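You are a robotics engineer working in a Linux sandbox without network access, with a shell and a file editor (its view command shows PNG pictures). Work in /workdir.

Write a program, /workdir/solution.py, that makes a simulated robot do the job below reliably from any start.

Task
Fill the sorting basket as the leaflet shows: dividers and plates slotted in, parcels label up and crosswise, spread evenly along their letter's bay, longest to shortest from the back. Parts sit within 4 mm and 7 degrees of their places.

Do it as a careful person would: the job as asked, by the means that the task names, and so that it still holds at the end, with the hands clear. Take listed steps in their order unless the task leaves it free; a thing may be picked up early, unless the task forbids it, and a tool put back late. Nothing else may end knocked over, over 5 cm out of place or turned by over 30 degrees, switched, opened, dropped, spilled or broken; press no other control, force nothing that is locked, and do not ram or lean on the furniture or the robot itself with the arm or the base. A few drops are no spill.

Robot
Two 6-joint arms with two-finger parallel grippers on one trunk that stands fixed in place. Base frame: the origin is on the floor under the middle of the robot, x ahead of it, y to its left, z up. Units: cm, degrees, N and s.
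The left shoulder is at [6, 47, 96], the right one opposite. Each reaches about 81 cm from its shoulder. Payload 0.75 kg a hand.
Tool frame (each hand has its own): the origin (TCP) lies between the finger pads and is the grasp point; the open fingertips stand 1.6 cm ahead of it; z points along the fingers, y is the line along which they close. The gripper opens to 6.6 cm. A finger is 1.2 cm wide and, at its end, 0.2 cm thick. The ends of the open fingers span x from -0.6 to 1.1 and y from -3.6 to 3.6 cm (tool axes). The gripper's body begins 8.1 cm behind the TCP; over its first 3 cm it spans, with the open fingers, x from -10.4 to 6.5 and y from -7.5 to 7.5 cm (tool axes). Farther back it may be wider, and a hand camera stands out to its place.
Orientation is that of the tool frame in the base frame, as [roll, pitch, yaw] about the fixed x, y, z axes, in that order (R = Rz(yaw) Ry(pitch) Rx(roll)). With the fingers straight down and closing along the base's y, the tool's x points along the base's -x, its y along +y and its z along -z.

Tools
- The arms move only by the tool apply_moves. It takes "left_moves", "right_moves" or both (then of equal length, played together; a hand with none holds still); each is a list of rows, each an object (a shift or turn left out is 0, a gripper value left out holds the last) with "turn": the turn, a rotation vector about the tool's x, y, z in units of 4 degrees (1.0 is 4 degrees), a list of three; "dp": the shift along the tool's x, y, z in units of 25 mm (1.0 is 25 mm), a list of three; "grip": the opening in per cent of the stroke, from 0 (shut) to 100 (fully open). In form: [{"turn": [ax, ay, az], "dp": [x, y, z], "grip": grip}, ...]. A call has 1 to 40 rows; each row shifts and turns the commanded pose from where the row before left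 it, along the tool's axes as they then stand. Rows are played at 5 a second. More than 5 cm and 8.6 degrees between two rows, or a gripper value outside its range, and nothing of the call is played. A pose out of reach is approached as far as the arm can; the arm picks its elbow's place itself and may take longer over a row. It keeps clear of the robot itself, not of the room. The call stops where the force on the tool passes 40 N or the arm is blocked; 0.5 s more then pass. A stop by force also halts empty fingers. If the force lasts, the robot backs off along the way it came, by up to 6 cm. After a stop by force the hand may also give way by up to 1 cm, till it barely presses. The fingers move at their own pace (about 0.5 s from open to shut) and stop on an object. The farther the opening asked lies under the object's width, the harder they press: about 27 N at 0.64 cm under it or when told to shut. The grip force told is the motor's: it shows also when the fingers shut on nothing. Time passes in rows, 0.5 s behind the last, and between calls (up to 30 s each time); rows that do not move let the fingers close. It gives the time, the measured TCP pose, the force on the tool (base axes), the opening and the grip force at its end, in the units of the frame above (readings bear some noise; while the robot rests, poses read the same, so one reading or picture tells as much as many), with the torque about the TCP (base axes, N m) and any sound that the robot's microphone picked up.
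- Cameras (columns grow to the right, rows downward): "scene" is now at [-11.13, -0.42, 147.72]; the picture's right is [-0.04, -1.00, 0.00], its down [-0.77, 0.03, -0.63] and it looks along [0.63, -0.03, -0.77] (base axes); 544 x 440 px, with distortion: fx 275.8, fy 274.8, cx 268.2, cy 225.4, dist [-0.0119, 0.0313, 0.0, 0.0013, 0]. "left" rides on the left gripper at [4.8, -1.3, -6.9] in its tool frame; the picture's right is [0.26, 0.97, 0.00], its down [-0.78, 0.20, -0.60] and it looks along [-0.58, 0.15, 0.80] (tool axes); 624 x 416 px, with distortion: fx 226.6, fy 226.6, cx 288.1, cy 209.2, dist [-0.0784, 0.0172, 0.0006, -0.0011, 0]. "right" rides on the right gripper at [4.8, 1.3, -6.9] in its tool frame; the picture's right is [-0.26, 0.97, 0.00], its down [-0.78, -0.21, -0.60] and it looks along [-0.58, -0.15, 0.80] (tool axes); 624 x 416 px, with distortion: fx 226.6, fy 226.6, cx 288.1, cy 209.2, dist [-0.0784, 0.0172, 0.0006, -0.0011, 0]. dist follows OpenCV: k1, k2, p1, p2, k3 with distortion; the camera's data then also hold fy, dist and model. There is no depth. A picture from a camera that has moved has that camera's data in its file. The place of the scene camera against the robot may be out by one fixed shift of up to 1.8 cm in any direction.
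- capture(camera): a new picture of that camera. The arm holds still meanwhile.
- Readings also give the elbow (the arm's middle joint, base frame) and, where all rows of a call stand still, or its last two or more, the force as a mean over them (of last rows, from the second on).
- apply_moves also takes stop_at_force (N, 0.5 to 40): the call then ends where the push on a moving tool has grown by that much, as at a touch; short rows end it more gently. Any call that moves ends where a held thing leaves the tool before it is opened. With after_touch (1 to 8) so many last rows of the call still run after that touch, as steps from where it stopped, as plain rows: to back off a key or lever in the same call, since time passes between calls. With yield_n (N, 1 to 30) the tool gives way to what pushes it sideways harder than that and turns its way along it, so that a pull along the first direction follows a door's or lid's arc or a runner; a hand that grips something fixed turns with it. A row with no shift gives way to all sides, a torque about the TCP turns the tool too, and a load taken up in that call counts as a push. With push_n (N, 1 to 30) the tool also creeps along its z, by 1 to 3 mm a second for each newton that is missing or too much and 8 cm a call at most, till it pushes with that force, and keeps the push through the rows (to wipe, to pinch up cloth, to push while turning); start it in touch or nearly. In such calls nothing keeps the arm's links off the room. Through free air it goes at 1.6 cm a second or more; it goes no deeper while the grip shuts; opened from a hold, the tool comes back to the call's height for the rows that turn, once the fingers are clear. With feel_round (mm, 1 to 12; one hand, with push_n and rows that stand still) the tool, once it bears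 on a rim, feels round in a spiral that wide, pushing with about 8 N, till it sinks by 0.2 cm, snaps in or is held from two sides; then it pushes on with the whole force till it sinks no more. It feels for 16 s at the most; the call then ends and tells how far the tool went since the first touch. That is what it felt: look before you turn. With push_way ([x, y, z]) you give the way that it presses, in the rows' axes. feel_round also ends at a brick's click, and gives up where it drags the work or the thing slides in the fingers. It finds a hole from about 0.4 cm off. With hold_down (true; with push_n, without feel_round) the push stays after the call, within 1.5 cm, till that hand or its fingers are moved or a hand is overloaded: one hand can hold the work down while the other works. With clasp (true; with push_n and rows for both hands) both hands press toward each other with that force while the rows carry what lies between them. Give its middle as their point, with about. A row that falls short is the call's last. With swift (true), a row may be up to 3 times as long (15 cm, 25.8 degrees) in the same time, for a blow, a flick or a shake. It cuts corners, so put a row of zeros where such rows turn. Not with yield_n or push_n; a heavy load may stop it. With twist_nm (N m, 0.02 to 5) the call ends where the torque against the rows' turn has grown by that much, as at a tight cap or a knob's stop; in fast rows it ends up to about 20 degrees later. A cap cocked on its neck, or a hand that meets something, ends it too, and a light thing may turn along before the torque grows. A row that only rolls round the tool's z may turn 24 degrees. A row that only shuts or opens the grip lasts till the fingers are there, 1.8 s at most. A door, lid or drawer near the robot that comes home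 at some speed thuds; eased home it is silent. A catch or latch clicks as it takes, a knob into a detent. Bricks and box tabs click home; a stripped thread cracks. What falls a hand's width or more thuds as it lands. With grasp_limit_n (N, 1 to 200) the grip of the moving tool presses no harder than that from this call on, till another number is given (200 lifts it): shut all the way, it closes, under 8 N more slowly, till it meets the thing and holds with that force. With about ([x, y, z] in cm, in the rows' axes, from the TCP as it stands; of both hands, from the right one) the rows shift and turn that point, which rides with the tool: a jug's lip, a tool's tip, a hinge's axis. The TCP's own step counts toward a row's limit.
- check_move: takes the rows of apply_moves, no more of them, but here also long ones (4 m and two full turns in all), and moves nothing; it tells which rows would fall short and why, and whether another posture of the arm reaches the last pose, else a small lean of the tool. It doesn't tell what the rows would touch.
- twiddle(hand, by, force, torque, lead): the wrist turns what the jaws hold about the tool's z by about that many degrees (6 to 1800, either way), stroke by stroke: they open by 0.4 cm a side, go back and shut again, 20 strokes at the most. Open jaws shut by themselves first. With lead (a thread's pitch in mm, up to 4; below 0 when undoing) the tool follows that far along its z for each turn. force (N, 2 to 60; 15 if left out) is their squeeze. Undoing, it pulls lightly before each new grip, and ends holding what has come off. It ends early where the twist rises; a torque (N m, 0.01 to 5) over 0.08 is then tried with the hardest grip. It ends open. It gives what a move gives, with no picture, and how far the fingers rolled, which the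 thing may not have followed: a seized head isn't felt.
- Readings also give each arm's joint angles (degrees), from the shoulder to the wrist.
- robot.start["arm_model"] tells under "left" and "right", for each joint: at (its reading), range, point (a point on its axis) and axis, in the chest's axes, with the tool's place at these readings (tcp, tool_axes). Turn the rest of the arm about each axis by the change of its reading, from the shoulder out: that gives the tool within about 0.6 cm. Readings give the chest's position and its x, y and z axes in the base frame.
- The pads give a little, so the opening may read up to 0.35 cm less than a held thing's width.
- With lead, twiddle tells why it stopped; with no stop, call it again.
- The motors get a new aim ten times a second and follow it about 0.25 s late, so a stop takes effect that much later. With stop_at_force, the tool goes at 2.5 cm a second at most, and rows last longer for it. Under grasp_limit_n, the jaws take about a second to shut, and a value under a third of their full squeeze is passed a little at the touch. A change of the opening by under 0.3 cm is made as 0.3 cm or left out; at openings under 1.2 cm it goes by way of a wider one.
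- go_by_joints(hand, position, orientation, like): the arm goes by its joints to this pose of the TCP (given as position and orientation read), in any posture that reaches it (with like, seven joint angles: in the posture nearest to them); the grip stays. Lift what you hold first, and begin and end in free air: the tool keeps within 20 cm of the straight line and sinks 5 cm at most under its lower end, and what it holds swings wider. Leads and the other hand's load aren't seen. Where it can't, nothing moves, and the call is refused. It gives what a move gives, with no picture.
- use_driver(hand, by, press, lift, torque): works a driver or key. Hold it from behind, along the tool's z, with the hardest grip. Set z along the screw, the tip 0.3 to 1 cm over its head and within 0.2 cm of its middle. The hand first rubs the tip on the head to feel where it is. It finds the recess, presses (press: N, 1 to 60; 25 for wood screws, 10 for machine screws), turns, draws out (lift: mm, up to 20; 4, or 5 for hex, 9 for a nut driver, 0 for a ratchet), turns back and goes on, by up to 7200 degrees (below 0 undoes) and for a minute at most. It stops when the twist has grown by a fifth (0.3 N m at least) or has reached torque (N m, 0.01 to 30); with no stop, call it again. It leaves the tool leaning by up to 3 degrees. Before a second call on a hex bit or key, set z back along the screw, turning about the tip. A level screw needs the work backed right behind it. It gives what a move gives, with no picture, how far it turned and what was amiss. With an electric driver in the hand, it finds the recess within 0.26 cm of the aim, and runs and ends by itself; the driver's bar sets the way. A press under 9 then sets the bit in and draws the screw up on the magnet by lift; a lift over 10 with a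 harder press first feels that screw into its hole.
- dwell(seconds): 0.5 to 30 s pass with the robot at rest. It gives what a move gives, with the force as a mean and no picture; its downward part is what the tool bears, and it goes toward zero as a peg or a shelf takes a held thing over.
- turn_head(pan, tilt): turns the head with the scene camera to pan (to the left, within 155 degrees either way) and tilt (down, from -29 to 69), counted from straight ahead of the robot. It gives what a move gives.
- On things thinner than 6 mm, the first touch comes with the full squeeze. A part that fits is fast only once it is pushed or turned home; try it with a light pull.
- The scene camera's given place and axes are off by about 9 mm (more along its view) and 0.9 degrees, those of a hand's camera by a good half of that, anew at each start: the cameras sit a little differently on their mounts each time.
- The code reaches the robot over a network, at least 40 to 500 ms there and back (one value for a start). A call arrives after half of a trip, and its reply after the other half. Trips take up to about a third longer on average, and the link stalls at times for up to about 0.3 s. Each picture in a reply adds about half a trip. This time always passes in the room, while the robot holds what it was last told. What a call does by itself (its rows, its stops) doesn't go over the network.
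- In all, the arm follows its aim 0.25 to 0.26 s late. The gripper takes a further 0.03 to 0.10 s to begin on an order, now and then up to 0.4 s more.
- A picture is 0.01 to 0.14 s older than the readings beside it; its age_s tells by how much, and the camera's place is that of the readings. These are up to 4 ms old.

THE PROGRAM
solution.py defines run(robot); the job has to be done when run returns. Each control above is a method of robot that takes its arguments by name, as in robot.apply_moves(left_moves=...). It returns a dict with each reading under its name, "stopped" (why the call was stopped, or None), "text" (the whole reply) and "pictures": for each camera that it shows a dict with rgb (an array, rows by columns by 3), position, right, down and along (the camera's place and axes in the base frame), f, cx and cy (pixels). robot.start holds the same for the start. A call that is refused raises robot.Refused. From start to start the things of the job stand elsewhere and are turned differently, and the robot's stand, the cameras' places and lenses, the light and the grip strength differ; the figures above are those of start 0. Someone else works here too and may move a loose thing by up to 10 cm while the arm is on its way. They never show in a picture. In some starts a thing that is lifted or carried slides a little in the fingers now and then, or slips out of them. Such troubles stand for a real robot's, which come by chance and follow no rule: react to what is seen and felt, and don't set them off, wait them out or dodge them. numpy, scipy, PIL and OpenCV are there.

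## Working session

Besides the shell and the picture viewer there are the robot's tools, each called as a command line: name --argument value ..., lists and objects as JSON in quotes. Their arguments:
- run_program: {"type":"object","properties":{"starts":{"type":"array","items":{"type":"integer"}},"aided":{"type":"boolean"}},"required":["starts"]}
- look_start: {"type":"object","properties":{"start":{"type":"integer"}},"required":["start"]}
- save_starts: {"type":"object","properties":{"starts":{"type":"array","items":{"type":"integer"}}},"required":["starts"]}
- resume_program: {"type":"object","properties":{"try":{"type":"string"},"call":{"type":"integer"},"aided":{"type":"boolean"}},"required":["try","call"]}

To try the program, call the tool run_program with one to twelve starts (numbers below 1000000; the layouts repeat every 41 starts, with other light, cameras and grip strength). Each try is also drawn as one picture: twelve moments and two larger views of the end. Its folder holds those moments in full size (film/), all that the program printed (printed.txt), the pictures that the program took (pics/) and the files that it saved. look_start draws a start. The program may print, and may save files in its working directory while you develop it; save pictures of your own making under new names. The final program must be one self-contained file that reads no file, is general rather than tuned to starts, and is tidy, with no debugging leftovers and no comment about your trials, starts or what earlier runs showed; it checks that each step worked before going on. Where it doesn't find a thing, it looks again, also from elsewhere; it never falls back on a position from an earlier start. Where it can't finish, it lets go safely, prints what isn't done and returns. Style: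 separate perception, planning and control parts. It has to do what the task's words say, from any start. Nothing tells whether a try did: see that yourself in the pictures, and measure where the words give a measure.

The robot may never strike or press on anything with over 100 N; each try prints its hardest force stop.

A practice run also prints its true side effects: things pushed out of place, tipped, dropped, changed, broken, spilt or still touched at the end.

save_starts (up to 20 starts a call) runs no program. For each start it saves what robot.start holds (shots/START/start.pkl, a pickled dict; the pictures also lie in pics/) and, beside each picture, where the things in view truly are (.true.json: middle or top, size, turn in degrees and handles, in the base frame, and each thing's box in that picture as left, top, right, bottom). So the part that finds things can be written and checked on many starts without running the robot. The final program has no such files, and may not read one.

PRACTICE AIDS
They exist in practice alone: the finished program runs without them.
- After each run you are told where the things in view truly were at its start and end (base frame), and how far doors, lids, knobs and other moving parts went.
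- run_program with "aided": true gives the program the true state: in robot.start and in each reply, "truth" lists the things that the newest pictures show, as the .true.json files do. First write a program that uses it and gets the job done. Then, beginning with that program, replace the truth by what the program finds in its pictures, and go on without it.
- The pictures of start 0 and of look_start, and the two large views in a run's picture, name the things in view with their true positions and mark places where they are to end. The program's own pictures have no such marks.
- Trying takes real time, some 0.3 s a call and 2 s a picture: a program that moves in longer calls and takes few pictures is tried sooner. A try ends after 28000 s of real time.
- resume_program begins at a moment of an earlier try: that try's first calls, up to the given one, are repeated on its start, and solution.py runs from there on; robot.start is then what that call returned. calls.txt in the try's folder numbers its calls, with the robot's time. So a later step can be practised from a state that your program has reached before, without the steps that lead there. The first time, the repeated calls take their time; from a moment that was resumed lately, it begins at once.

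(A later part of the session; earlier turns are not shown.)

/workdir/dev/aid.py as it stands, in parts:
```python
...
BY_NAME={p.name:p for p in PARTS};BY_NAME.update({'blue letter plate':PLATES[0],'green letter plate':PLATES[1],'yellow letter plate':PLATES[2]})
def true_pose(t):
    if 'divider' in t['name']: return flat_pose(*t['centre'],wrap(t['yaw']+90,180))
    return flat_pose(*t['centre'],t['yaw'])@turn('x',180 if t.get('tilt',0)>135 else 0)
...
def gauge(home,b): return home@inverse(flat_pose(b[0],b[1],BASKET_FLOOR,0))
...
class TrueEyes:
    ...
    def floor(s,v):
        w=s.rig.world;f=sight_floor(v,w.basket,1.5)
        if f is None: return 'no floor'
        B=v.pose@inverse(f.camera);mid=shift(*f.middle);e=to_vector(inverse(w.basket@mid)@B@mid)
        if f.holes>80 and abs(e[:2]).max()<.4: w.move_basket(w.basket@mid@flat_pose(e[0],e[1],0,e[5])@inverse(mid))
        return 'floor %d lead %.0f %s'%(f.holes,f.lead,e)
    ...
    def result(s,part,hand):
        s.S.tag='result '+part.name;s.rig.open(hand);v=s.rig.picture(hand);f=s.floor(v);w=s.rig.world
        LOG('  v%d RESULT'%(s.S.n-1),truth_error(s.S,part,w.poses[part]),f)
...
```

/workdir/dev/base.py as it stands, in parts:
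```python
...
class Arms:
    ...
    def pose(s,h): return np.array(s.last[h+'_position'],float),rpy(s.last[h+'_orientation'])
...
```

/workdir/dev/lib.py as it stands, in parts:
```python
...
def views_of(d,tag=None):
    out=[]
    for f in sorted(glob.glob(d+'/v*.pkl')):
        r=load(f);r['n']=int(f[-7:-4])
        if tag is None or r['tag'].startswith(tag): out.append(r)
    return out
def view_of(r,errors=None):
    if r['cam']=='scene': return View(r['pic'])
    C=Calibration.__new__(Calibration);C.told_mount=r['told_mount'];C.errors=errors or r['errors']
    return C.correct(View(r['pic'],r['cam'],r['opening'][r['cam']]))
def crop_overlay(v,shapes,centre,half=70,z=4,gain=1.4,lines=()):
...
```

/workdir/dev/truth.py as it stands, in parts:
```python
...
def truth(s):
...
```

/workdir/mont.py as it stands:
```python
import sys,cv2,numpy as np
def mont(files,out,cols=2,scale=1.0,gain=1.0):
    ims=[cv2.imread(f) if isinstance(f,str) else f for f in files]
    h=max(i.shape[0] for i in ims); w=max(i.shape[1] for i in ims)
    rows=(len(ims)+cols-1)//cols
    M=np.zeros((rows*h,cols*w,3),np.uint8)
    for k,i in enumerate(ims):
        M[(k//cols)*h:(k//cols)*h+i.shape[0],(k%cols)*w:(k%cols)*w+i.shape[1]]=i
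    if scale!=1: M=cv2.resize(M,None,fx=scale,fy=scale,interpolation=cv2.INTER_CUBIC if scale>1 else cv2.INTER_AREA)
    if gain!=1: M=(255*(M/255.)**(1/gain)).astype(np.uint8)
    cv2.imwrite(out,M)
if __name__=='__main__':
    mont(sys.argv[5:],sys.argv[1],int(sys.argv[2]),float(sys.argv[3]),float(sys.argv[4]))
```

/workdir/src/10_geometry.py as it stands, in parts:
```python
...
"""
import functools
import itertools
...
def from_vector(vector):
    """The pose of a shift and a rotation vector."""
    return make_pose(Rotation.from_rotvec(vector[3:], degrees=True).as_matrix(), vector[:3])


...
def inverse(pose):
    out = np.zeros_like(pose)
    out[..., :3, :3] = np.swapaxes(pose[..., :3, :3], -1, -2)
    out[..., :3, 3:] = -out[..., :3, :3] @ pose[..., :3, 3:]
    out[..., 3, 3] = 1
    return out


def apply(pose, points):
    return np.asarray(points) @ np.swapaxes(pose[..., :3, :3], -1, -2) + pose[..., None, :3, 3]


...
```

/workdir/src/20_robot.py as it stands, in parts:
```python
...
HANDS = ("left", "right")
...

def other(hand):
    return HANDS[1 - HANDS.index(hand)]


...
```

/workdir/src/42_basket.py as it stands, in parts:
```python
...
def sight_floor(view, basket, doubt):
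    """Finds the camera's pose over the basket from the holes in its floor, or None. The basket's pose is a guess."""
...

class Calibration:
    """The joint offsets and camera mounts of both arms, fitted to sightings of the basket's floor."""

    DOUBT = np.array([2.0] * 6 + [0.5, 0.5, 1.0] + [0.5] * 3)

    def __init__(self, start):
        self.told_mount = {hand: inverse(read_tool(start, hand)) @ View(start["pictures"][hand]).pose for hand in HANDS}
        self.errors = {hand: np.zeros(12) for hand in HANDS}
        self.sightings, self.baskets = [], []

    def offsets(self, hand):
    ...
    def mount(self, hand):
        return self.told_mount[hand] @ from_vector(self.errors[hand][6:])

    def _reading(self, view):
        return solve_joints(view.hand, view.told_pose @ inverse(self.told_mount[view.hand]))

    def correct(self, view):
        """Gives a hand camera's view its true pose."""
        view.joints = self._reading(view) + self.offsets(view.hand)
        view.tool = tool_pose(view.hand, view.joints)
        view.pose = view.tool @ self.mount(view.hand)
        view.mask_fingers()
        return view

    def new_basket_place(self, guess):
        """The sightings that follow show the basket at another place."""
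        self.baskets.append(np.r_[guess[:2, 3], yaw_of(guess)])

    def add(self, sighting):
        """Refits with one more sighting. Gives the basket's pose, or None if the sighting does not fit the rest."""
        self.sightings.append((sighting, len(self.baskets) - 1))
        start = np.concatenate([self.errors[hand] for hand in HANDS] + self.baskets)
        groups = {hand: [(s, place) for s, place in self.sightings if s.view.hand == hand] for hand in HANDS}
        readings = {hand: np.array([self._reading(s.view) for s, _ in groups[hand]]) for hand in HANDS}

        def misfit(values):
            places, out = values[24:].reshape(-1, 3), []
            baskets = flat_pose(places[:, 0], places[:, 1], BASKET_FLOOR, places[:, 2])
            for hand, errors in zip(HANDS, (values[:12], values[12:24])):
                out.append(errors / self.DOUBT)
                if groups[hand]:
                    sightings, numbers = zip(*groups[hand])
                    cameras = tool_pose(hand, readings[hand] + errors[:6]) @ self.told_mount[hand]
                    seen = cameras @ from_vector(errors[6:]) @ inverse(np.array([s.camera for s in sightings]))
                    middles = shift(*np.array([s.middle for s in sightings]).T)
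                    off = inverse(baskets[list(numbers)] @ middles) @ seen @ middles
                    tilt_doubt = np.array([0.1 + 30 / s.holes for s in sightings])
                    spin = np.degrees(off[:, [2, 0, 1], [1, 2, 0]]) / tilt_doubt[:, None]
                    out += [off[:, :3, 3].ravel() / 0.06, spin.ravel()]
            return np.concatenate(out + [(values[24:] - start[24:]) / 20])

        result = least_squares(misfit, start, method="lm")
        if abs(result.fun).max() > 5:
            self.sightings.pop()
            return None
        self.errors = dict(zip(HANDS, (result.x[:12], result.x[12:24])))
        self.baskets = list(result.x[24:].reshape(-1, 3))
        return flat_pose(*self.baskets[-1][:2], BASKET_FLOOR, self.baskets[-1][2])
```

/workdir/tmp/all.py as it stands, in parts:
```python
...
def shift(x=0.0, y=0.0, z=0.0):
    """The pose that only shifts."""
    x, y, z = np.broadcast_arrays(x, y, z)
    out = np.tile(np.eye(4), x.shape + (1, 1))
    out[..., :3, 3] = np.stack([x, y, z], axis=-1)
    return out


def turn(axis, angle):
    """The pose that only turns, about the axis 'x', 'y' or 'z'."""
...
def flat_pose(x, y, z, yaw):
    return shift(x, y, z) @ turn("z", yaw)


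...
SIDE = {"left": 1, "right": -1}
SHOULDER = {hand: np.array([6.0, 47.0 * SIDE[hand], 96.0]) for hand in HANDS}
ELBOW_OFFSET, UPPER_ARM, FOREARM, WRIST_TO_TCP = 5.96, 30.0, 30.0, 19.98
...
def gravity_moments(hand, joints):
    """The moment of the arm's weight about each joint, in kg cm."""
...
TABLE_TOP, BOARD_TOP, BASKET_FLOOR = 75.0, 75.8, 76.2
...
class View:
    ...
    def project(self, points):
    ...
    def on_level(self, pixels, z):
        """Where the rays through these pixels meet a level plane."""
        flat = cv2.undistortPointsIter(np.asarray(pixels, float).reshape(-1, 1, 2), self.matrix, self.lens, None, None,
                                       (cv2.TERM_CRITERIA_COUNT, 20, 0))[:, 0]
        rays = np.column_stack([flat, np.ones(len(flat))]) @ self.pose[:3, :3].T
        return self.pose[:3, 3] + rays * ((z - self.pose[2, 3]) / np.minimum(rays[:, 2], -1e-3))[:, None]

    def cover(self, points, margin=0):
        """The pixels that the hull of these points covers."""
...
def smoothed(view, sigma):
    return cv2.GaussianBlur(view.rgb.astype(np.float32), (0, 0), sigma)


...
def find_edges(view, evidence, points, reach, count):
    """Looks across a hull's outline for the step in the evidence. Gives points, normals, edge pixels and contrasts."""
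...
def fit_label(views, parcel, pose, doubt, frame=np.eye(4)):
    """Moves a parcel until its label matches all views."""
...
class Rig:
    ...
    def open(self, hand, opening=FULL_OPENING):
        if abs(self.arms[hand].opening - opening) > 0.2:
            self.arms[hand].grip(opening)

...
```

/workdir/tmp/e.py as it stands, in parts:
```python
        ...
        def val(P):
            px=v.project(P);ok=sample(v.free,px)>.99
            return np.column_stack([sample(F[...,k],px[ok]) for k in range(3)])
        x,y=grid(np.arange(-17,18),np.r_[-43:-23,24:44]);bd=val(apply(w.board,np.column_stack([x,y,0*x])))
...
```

View /workdir/tmp/m.png

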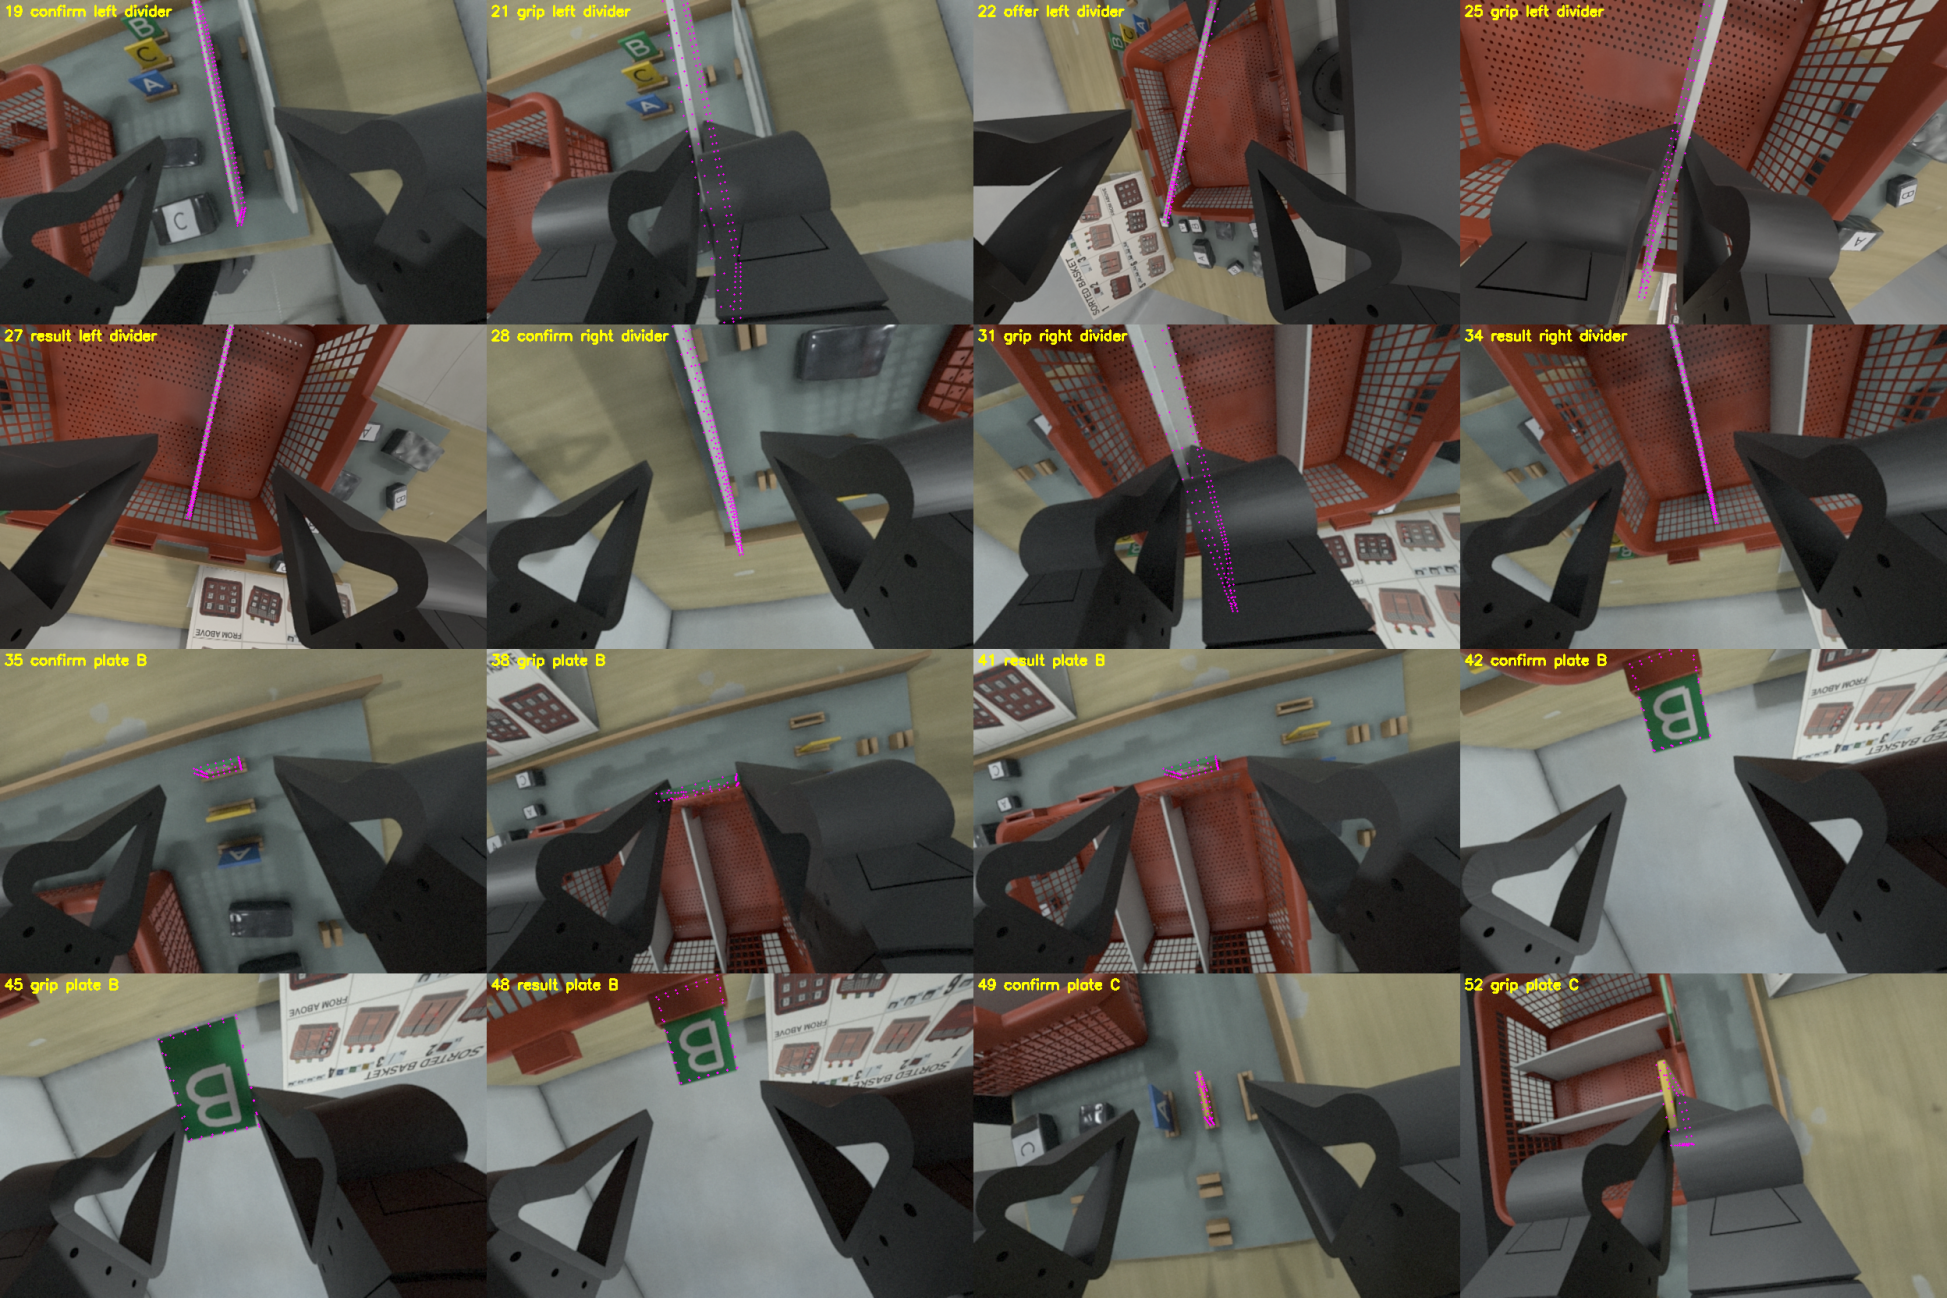

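```bash
cd /workdir && python3 - <<'E'
s=open('src/20_robot.py').read()
s=s.replace('''

def other(hand):''','''# The corners of a finger's front end as its camera sees them: x, how far beyond half the opening, z.
FINGER_END = np.array([(0.7, 0.0, 1.6), (0.7, 0.15, 1.6), (-0.35, 0.0, 1.6),
                       (1.9, 0.3, -2.0), (1.9, 1.75, -2.0), (-1.8, 0.3, -2.0)])


def other(hand):''',1)
open('src/20_robot.py','w').write(s)
s=open('src/42_basket.py').read()
s=s.replace('''class Calibration:
    """The joint offsets and camera mounts of both arms, fitted to sightings of the basket's floor."""
''','''def sight_fingers(views):
    """Points on the ends of the fingers in the tool frame, with normals and pixels of the edges that are seen there."""
    view, found = copy.copy(views[-1]), []
    view.free = np.ones_like(view.free)
    brightest = np.max([each.rgb[..., 0] for each in views], axis=0).astype(np.float32)
    dark, light = cv2.erode(brightest, np.ones((7, 7))), cv2.dilate(brightest, np.ones((7, 7)))
    for side in (1, -1):
        corners = apply(view.tool, (FINGER_END + [0, view.opening / 2, 0]) * [1, side, 1])
        inside = view.cover(corners) > 0
        level = np.median(dark[inside]) + 22
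        here, normals, edges, contrast = find_edges(view, np.clip(0.5 + (level - brightest) / 36, 0, 1), corners, 0.5, 60)
        here = apply(inverse(view.tool), here)
        found.append(np.hstack([here, normals, edges])[(contrast > 0.5) & (here[:, 2] > -1.0)])
    return view, *np.split(np.vstack(found), [3, 5], axis=1)


class Calibration:
    """The joint offsets and camera mounts of both arms, fitted to sightings of the basket's floor and the fingers."""
''')
s=s.replace("        self.sightings, self.baskets = [], []\n","        self.sightings, self.baskets, self.fingers = [], [], {}\n")
s=s.replace('''        self.sightings.append((sighting, len(self.baskets) - 1))
        start =''','''        self.sightings.append((sighting, len(self.baskets) - 1))
        basket = self._fit()
        if basket is None:
            self.sightings.pop()
        return basket

    def add_fingers(self, hand):
        """Refits with the fingers as the pictures of the floor show them, and gives the basket's pose."""
        views = [self.correct(s.view) for s, _ in self.sightings if s.view.hand == hand]
        self.fingers[hand] = sight_fingers(views)
        return self._fit()

    def _finger_misfit(self, hand, mount):
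        view, points, normals, edges = self.fingers[hand]
        gaps = ((edges - view.project(apply(view.pose @ inverse(mount), points))) * normals).sum(axis=1) / 1.5
        return gaps / np.sqrt(1 + abs(gaps))

    def _fit(self):
        start =''')
s=s.replace('''                out.append(errors / self.DOUBT)
''','''                out.append(errors / self.DOUBT)
                if hand in self.fingers:
                    out.append(self._finger_misfit(hand, self.told_mount[hand] @ from_vector(errors[6:])))
''')
s=s.replace('''        if abs(result.fun).max() > 5:
            self.sightings.pop()
            return None''','''        self.cost = result.fun
        if abs(result.fun).max() > 5:
            return None''')
open('src/42_basket.py','w').write(s)
s=open('src/10_geometry.py').read().replace('import functools','import copy\nimport functools')
open('src/10_geometry.py','w').write(s)
E
cat > tmp/h.py <<'E'
exec(open('/workdir/dev/lib.py').read())
cals={}
for d in ['runs/014_start0','runs/014_start4','runs/014_start9','runs/014_start12','runs/015_start9','runs/015_start12']:
    A=views_of(d);V=[r for r in A if r['tag']=='cal' and r['cam']!='scene'];last=A[len(V)+1]
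    C=Calibration.__new__(Calibration);C.told_mount=last['told_mount'];C.errors=dict(last['errors']);C.sightings=[];C.baskets=[];C.fingers={}
    C.new_basket_place(last['home'])
    for r in V:
        s=sight_floor(view_of(r,C.errors),last['home'],1.5)
        if s and s.lead>4: C.sightings.append((s,0))
    C._fit();cals[d]=C;C.c0=(C.cost**2).sum();C.e0=dict(C.errors)
pickle.dump(cals,open('tmp/cals.pkl','wb'))
def fingers():
    out=[]
    for C in cals.values():
        for h in HANDS: out.append((C,h))
    return out
def resid(C,h):
    view,points,normals,edges=C.fingers[h]
    return ((edges-view.project(apply(view.pose@inverse(C.mount(h)),points)))*normals).sum(1)
F0=FINGER_END.copy()
def geom(x):
    F=F0.copy();F[:2,0]+=x[0];F[2,0]+=x[1];F[:3,1]+=x[2];F[3:5,0]+=x[3];F[5,0]+=x[4];F[4,1]+=x[5];F[[3,5],1]+=x[6];F[1,1]+=x[7];F[:3,2]+=x[8];return F
x=np.zeros(9)
for it in range(7):
    for C,h in fingers():
        if it==0: C.fingers[h]=sight_fingers([C.correct(s.view) for s,_ in C.sightings if s.view.hand==h]);C.fg=dict(C.fingers)
        else: C.add_fingers(h)
    def res(x):
        F=geom(x);o=[x/.3]
        for C,h in fingers():
            view,points,normals,edges=C.fingers[h];T=view.pose@inverse(C.mount(h))
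            for side in (1,-1):
                hull=cv2.convexHull(view.project(apply(T,(F+[0,3.3,0])*[1,side,1])).astype(np.float32))
                o.append([cv2.pointPolygonTest(hull,tuple(map(float,e)),True) for e in edges[points[:,1]*side>0]])
        return np.concatenate(o)
    r=least_squares(res,x,loss='soft_l1',diff_step=None,x_scale=.1,jac=lambda x:np.column_stack([(res(x+.01*e)-res(x-.01*e))/.02 for e in np.eye(9)]));x=r.x
    FINGER_END[:]=geom(x);print(it,x,np.std(r.fun))
print(FINGER_END)
for d,C in cals.items():
    print(d[5:],'cost %.0f -> %.0f'%(C.c0,(C.cost**2).sum()),*['| %s n%d rms %.2f dmount %s'%(h[0],len(resid(C,h)),np.std(resid(C,h)),(C.errors[h]-C.e0[h])[6:9]) for h in HANDS])
pickle.dump({d:(C.errors,C.baskets) for d,C in cals.items()},open('tmp/cals.pkl','wb'))
E
sed -i "s/^pickle.dump(cals.*//" tmp/h.py; time python3 tmp/h.py
```

```text
0 [-0.09  0.04  0.12 -0.28  0.22 -0.38  0.14  0.13  0.23] 2.160465519497618
1 [ 0.01  0.06  0.12 -0.48  0.24  0.3   0.14 -0.13  0.21] 0.9178338707362697
2 [ 0.02  0.06  0.12 -0.51  0.25  0.41  0.14 -0.15  0.21] 1.0054160682368118
3 [ 0.02  0.07  0.12 -0.51  0.26  0.42  0.13 -0.14  0.21] 1.0090745262401457
4 [ 0.02  0.08  0.12 -0.52  0.26  0.44  0.13 -0.13  0.21] 1.050067074577759
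5 [ 0.03  0.08  0.11 -0.52  0.26  0.46  0.13 -0.13  0.21] 1.047027662972862
6 [ 0.03  0.08  0.12 -0.52  0.27  0.48  0.13 -0.13  0.21] 1.0524827548367537
[[ 0.73  0.12  1.81]
 [ 0.73  0.13  1.81]
 [-0.27  0.12  1.81]
 [ 1.38  0.43 -2.  ]
 [ 1.38  2.23 -2.  ]
 [-1.53  0.43 -2.  ]]
014_start0 cost 43 -> 106 | l n59 rms 0.36 dmount [-0.   -0.11  0.03] | r n50 rms 2.44 dmount [ 0.   -0.13  0.02]
014_start4 cost 23 -> 72 | l n52 rms 0.43 dmount [-0.05 -0.08  0.03] | r n52 rms 2.08 dmount [-0.05 -0.08  0.1 ]
014_start9 cost 22 -> 33 | l n60 rms 0.32 dmount [-0.01 -0.02 -0.03] | r n51 rms 0.35 dmount [ 0.02 -0.06 -0.06]
014_start12 cost 59 -> 99 | l n58 rms 0.73 dmount [-0.1  -0.06 -0.03] | r n50 rms 0.57 dmount [-0.09  0.13 -0.05]
015_start9 cost 23 -> 33 | l n60 rms 0.33 dmount [-0.   -0.02 -0.02] | r n51 rms 0.29 dmount [ 0.02 -0.06 -0.02]
015_start12 cost 57 -> 97 | l n58 rms 0.69 dmount [-0.09 -0.07 -0.02] | r n50 rms 0.56 dmount [-0.09  0.14 -0.06]
real	0m13.094s
user	0m12.855s
sys	0m0.336s
```

```bash
cd /workdir && sed -i 's/;F\[:3,2\]+=x\[8\]//; s/F\[1,1\]+=x\[7\]/F[1,1]+=0*x[7]/' tmp/h.py && cat >> tmp/h.py <<'E'
ims=[]
for d,h in [('runs/014_start0','right'),('runs/014_start4','right'),('runs/014_start12','right'),('runs/014_start12','left')]:
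    C=cals[d];view,points,normals,edges=C.fingers[h];v=copy.copy(view);v.rgb=np.max([s.view.rgb for s,_ in C.sightings if s.view.hand==h],0);T=v.pose@inverse(C.mount(h))
    for side in (1,-1):
        P=apply(T,(FINGER_END+[0,3.3,0])*[1,side,1]);c=P[:3].mean(0);im=crop_overlay(v,[(P,(0,255,0))],c,half=45,z=4);cc=np.round(v.project(c[None])[0])
        for e in edges: cv2.circle(im,tuple(np.round((e-cc+45)*4).astype(int)),2,(0,0,255),-1)
        ims.append(im)
mont(ims,'tmp/m.png',4,1)
E
python3 tmp/h.py | tail -13
```

```text
6 [ 0.07  0.16  0.05 -0.5   0.27  0.38  0.14  0.    0.  ] 0.9830358034098857
[[ 0.77  0.05  1.6 ]
 [ 0.77  0.2   1.6 ]
 [-0.19  0.05  1.6 ]
 [ 1.4   0.44 -2.  ]
 [ 1.4   2.13 -2.  ]
 [-1.53  0.44 -2.  ]]
014_start0 cost 43 -> 101 | l n60 rms 0.34 dmount [ 0.01 -0.09  0.03] | r n49 rms 2.29 dmount [-0.02 -0.11  0.  ]
014_start4 cost 23 -> 66 | l n52 rms 0.33 dmount [-0.04 -0.06  0.  ] | r n50 rms 1.93 dmount [-0.07 -0.06  0.07]
014_start9 cost 22 -> 32 | l n60 rms 0.30 dmount [-0.   -0.   -0.04] | r n51 rms 0.36 dmount [-0.   -0.03 -0.08]
014_start12 cost 59 -> 101 | l n58 rms 0.57 dmount [-0.09 -0.04 -0.03] | r n51 rms 0.75 dmount [-0.11  0.14 -0.06]
015_start9 cost 23 -> 32 | l n60 rms 0.32 dmount [ 0.01 -0.01 -0.03] | r n52 rms 0.30 dmount [-0.   -0.04 -0.05]
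015_start12 cost 57 -> 100 | l n58 rms 0.53 dmount [-0.08 -0.06 -0.02] | r n51 rms 0.75 dmount [-0.11  0.15 -0.07]
```

View /workdir/tmp/m.png

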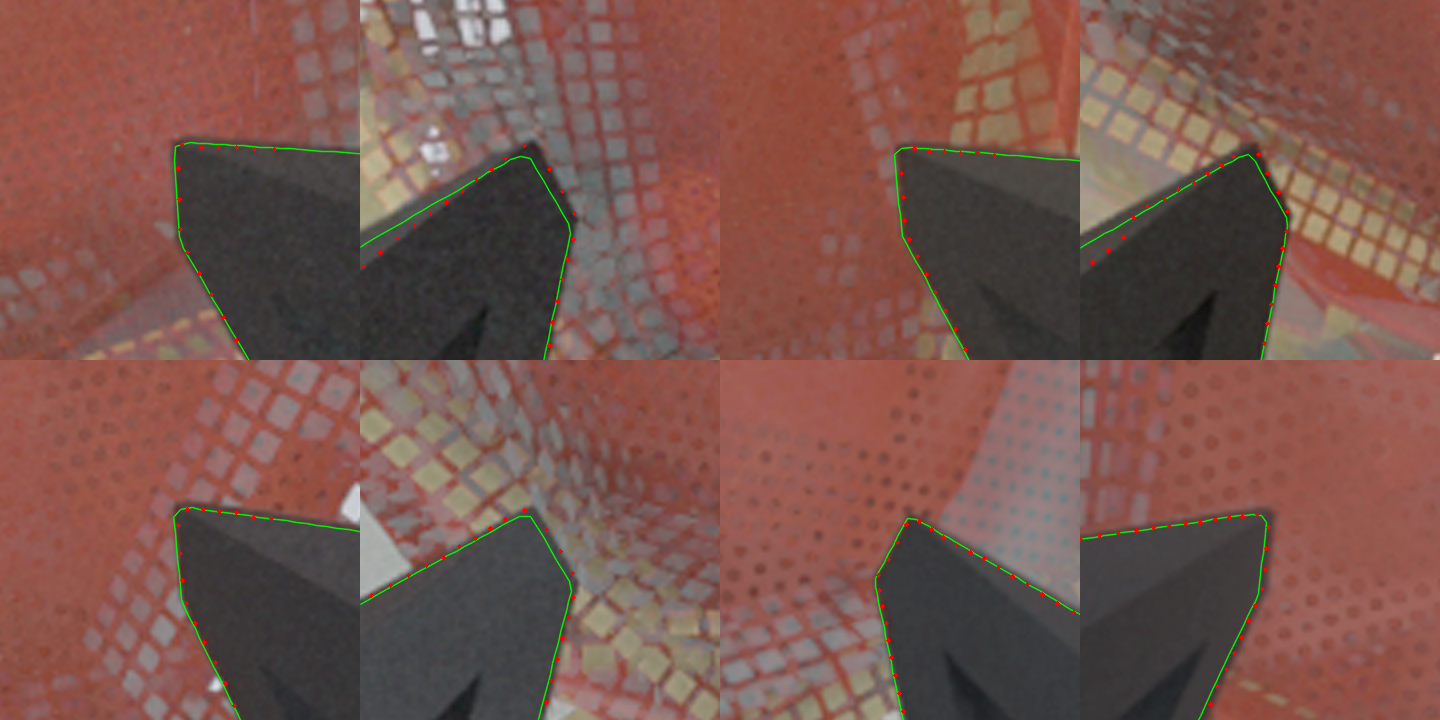

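```bash
cd /workdir && python3 - <<'E'
s=open('src/42_basket.py').read()
a=s.index('def sight_fingers');b=s.index('class Calibration')
s=s[:a]+'''def sight_fingers(views):
    """Points on the ends of the fingers in the tool frame, with normals and pixels of the edges that are seen there."""
    view, found = copy.copy(views[-1]), []
    view.free = np.ones_like(view.free)
    reddest = np.max([smoothed(each, 0.6) @ [1, -1, 0] for each in views], axis=0).astype(np.float32)
    never_red = np.clip((np.percentile(reddest[:200], 50) - reddest) / np.ptp(np.percentile(reddest, (5, 70))), 0, 1)
    for side in (1, -1):
        corners = apply(view.tool, (FINGER_END + [0, view.opening / 2, 0]) * [1, side, 1])
        here, normals, edges, contrast = find_edges(view, never_red, corners, 0.5, 60)
        here = apply(inverse(view.tool), here)
        found.append(np.hstack([here, normals, edges])[(contrast > 0.4) & (here[:, 2] > -1.0)])
    return view, *np.split(np.vstack(found), [3, 5], axis=1)


'''+s[b:]
s=s.replace('''    never_red = np.clip((np.percentile(reddest[:200], 50) - reddest) / np.ptp(np.percentile(reddest, (5, 70))), 0, 1)
''','''    finger, floor = np.percentile(reddest[views[-1].free == 0], 40), np.median(reddest[views[-1].free > 0])
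    never_red = np.clip((floor - reddest) / (floor - finger), 0, 1)
''')
open('src/42_basket.py','w').write(s)
E
python3 tmp/h.py | tail -13
cat > tmp/i.py <<'E'
exec(open('/workdir/tmp/h.py').read().split("for d,C in cals.items():\n    print")[0].replace("print(it,x,np.std(r.fun))","pass").replace("print(FINGER_END)",""))
def fk(hand,q,x):
    sign=-SIDE[hand];q=q+x['off']+gravity_moments(hand,q)*x['flex'];q=q.T
    return (shift(*(SHOULDER[hand]+x['base'][:3]))@turn('x',x['base'][3])@turn('y',x['base'][4])@turn('z',sign*q[0])@turn('y',q[1])@turn('z',x['dummy'][0])@shift(ELBOW_OFFSET,0,UPPER_ARM+x['len'][0])@turn('y',q[2])@shift(z=FOREARM+x['len'][1])@turn('z',sign*q[3])@turn('y',q[4])@turn('z',sign*q[5])@shift(z=WRIST_TO_TCP)@from_vector(x['tool']))
P=dict(off=[2.]*6,mount=[.5,.5,1,.5,.5,.5],flex=[1e-9,.003,.005,.03,.03,1e-9],base=[1,1,1,.5,.5],dummy=[1.],len=[.3,.3],tool=[.3,.3,.3,1,1,1])
def fit(C,use,fingers=True):
    keys=['off','mount']+use;n=sum(len(P[k]) for k in keys)
    def unpack(z):
        x={k:np.zeros(len(v)) for k,v in P.items()};i=0
        for k in keys: x[k]=z[i:i+len(P[k])]*P[k];i+=len(P[k])
        return x
    G={h:[s for s,_ in C.sightings if s.view.hand==h] for h in HANDS};R={h:np.array([C._reading(s.view) for s in G[h]]) for h in HANDS}
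    def res(z):
        B=flat_pose(z[-3],z[-2],BASKET_FLOOR,z[-1]);o=[z[:-3]];
        for j,h in enumerate(HANDS):
            x=unpack(z[j*n:]);M=C.told_mount[h]@from_vector(x['mount']);S=G[h]
            seen=fk(h,R[h],x)@M@inverse(np.array([s.camera for s in S]));mid=shift(*np.array([s.middle for s in S]).T);off=inverse(B@mid)@seen@mid
            o+=[off[:,:3,3].ravel()/.06,(np.degrees(off[:,[2,0,1],[1,2,0]])/np.array([.1+30/s.holes for s in S])[:,None]).ravel()]
            if fingers: o.append(C._finger_misfit(h,M))
        return np.concatenate(o)
    r=least_squares(res,np.r_[np.zeros(2*n),C.baskets[0]],method='lm');return (r.fun**2).sum(),[np.concatenate([unpack(r.x[j*n:])[k] for k in use]) if use else '' for j in (0,1)]
for use in ([],['flex'],['base'],['dummy'],['len'],['tool']):
    o=[fit(C,use) for C in list(cals.values())[:4]];print(use,np.round([a for a,_ in o]))
    if use: np.set_printoptions(precision=3);print(*[b for _,b in o][::3])
E
python3 tmp/i.py
```

```text
6 [ 0.12  0.14  0.04 -0.42  0.22  0.26  0.15  0.    0.  ] 0.6953506448161445
[[ 0.82  0.04  1.6 ]
 [ 0.82  0.19  1.6 ]
 [-0.21  0.04  1.6 ]
 [ 1.48  0.45 -2.  ]
 [ 1.48  2.01 -2.  ]
 [-1.58  0.45 -2.  ]]
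014_start0 cost 43 -> 76 | l n57 rms 0.47 dmount [ 0.02 -0.1   0.03] | r n54 rms 0.99 dmount [-0.09 -0.04 -0.07]
014_start4 cost 23 -> 50 | l n52 rms 0.56 dmount [-0.05 -0.08  0.03] | r n58 rms 0.53 dmount [-0.14 -0.02  0.04]
014_start9 cost 22 -> 35 | l n60 rms 0.37 dmount [ 0.01 -0.03 -0.02] | r n57 rms 0.44 dmount [-0.01 -0.03 -0.11]
014_start12 cost 59 -> 97 | l n60 rms 0.58 dmount [-0.09 -0.04 -0.06] | r n50 rms 1.14 dmount [-0.07  0.11 -0.02]
015_start9 cost 23 -> 35 | l n60 rms 0.38 dmount [ 0.02 -0.03 -0.01] | r n58 rms 0.44 dmount [-0.01 -0.03 -0.08]
015_start12 cost 57 -> 95 | l n60 rms 0.55 dmount [-0.08 -0.05 -0.05] | r n50 rms 1.21 dmount [-0.07  0.12 -0.02]
[] [76. 50. 35. 97.]
['flex'] [73. 43. 34. 90.]
[array([-0.   ,  0.   , -0.001,  0.018,  0.   ,  0.   ]), array([-0.   , -0.   , -0.   , -0.024, -0.009,  0.   ])] [array([-0.   , -0.   ,  0.   ,  0.001, -0.001,  0.   ]), array([-0.   ,  0.002,  0.   , -0.022, -0.015,  0.   ])]
['base'] [69. 41. 32. 60.]
[array([-0.041,  0.071,  0.104,  0.12 ,  0.163]), array([ 0.041, -0.071, -0.007,  0.225, -0.516])] [array([-0.067,  0.241, -0.059, -0.129,  0.004]), array([ 0.067, -0.241, -0.04 , -0.002, -0.694])]
['dummy'] [76. 49. 34. 94.]
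[array([0.073]), array([0.019])] [array([0.002]), array([-0.257])]
['len'] [75. 49. 34. 86.]
[array([0.059, 0.059]), array([-0.009, -0.009])] [array([-0.047,  0.031]), array([-0.121, -0.239])]
['tool'] [51. 27. 27. 63.]
[array([-0.06 ,  0.024, -0.096,  0.288, -0.215, -0.611]), array([-0.122,  0.13 ,  0.091,  0.251,  0.075, -0.15 ])] [array([-0.043,  0.135,  0.054, -0.055, -0.152,  0.515]), array([ 0.036,  0.127,  0.134,  0.117,  0.479, -0.358])]
```

```bash
cd /workdir && python3 - <<'E'
s=open('src/20_robot.py').read()
a=s.index('FINGER_END =');b=s.index('def other')
s=s[:a]+'''FINGER_END = np.array([(0.8, 0.03, 1.6), (0.8, 0.18, 1.6), (-0.23, 0.03, 1.6),
                       (1.48, 0.45, -2.0), (1.48, 2.0, -2.0), (-1.58, 0.45, -2.0)])


'''+s[b:]
open('src/20_robot.py','w').write(s)
E
cat > tmp/j.py <<'E'
exec(open('/workdir/tmp/i.py').read().split("for use in (")[0].replace("range(7)","range(3)").replace("FINGER_END[:]=geom(x)","pass").replace("return (r.fun**2).sum(),[np.concatenate([unpack(r.x[j*n:])[k] for k in use]) if use else '' for j in (0,1)]","return (r.fun**2).sum(),dict(zip(HANDS,[unpack(r.x[j*n:]) for j in (0,1)])),flat_pose(r.x[-3],r.x[-2],BASKET_FLOOR,r.x[-1])"))
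obs={}
for d,C in list(cals.items())[:5]:
    obs[d]=[];b=truth(int(d.split('start')[1]))[1]
    for r in views_of(d):
        if not r['tag'].startswith(('survey','result')): continue
        v=view_of(r);G=gauge(r['home'],b)
        for t in r['truth']:
            p=BY_NAME.get(t['name'])
            if p and p.kind=='parcel' and t.get('tilt',0)<1.5 and np.linalg.norm(np.subtract(t['centre'],v.pose[:3,3]))<30:
                f=fit_label([v],p,G@true_pose(t),(.5,.5,.01,.1,.1,10))
                if f.score>.93 and f.seen>.9: obs[d].append((v,v.project(apply(f.pose,[[0,0,p.size[2]/2]])),np.array(t['centre'])+[0,0,p.size[2]/2],b,r['tag'][:3]))
P['base']=[.3,.3,.3,.3,.3];P['tool']=[.15,.15,.15,.5,.5,.5]
for use,fg in (([],False),([],True),(['tool'],True),(['base'],True),(['tool','base'],True),(['tool','base','flex','len'],True)):
    out=''
    for d,C in list(cals.items())[:5]:
        c,X,B=fit(C,use,fg);E={}
        for v,px,c3,b,tag in obs[d]:
            v=copy.copy(v);x=X[v.hand];v.pose=fk(v.hand,C._reading(v),x)@C.told_mount[v.hand]@from_vector(x['mount'])
            E.setdefault(v.hand[0],[]).append((v.on_level(px,c3[2])[0]-apply(gauge(B,b),[c3])[0])[:2])
        out+=' | %.0f '%c+' '.join('%s%d %.2f'%(k,len(e),np.sqrt(np.mean(np.square(e))*2)) for k,e in sorted(E.items()))
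    print(str(use).ljust(34),fg,out)
E
python3 tmp/j.py
```

```text
[]                                 False  | 43 l11 0.27 r2 0.26 | 23 l11 0.13 r1 0.04 | 22 l10 0.18 | 59 l13 0.20 r2 0.39 | 23 l11 0.14 r3 0.05
[]                                 True  | 76 l11 0.28 r2 0.31 | 50 l11 0.14 r1 0.07 | 35 l10 0.23 | 98 l13 0.15 r2 0.34 | 35 l11 0.15 r3 0.08
['tool']                           True  | 53 l11 0.28 r2 0.25 | 29 l11 0.13 r1 0.03 | 28 l10 0.17 | 66 l13 0.19 r2 0.39 | 29 l11 0.14 r3 0.06
['base']                           True  | 71 l11 0.31 r2 0.24 | 43 l11 0.14 r1 0.15 | 32 l10 0.11 | 65 l13 0.07 r2 0.04 | 32 l11 0.09 r3 0.08
['tool', 'base']                   True  | 50 l11 0.26 r2 0.15 | 25 l11 0.10 r1 0.06 | 25 l10 0.09 | 35 l13 0.08 r2 0.06 | 26 l11 0.09 r3 0.05
['tool', 'base', 'flex', 'len']    True  | 48 l11 0.23 r2 0.16 | 23 l11 0.09 r1 0.04 | 24 l10 0.09 | 32 l13 0.07 r2 0.06 | 25 l11 0.09 r3 0.04
```

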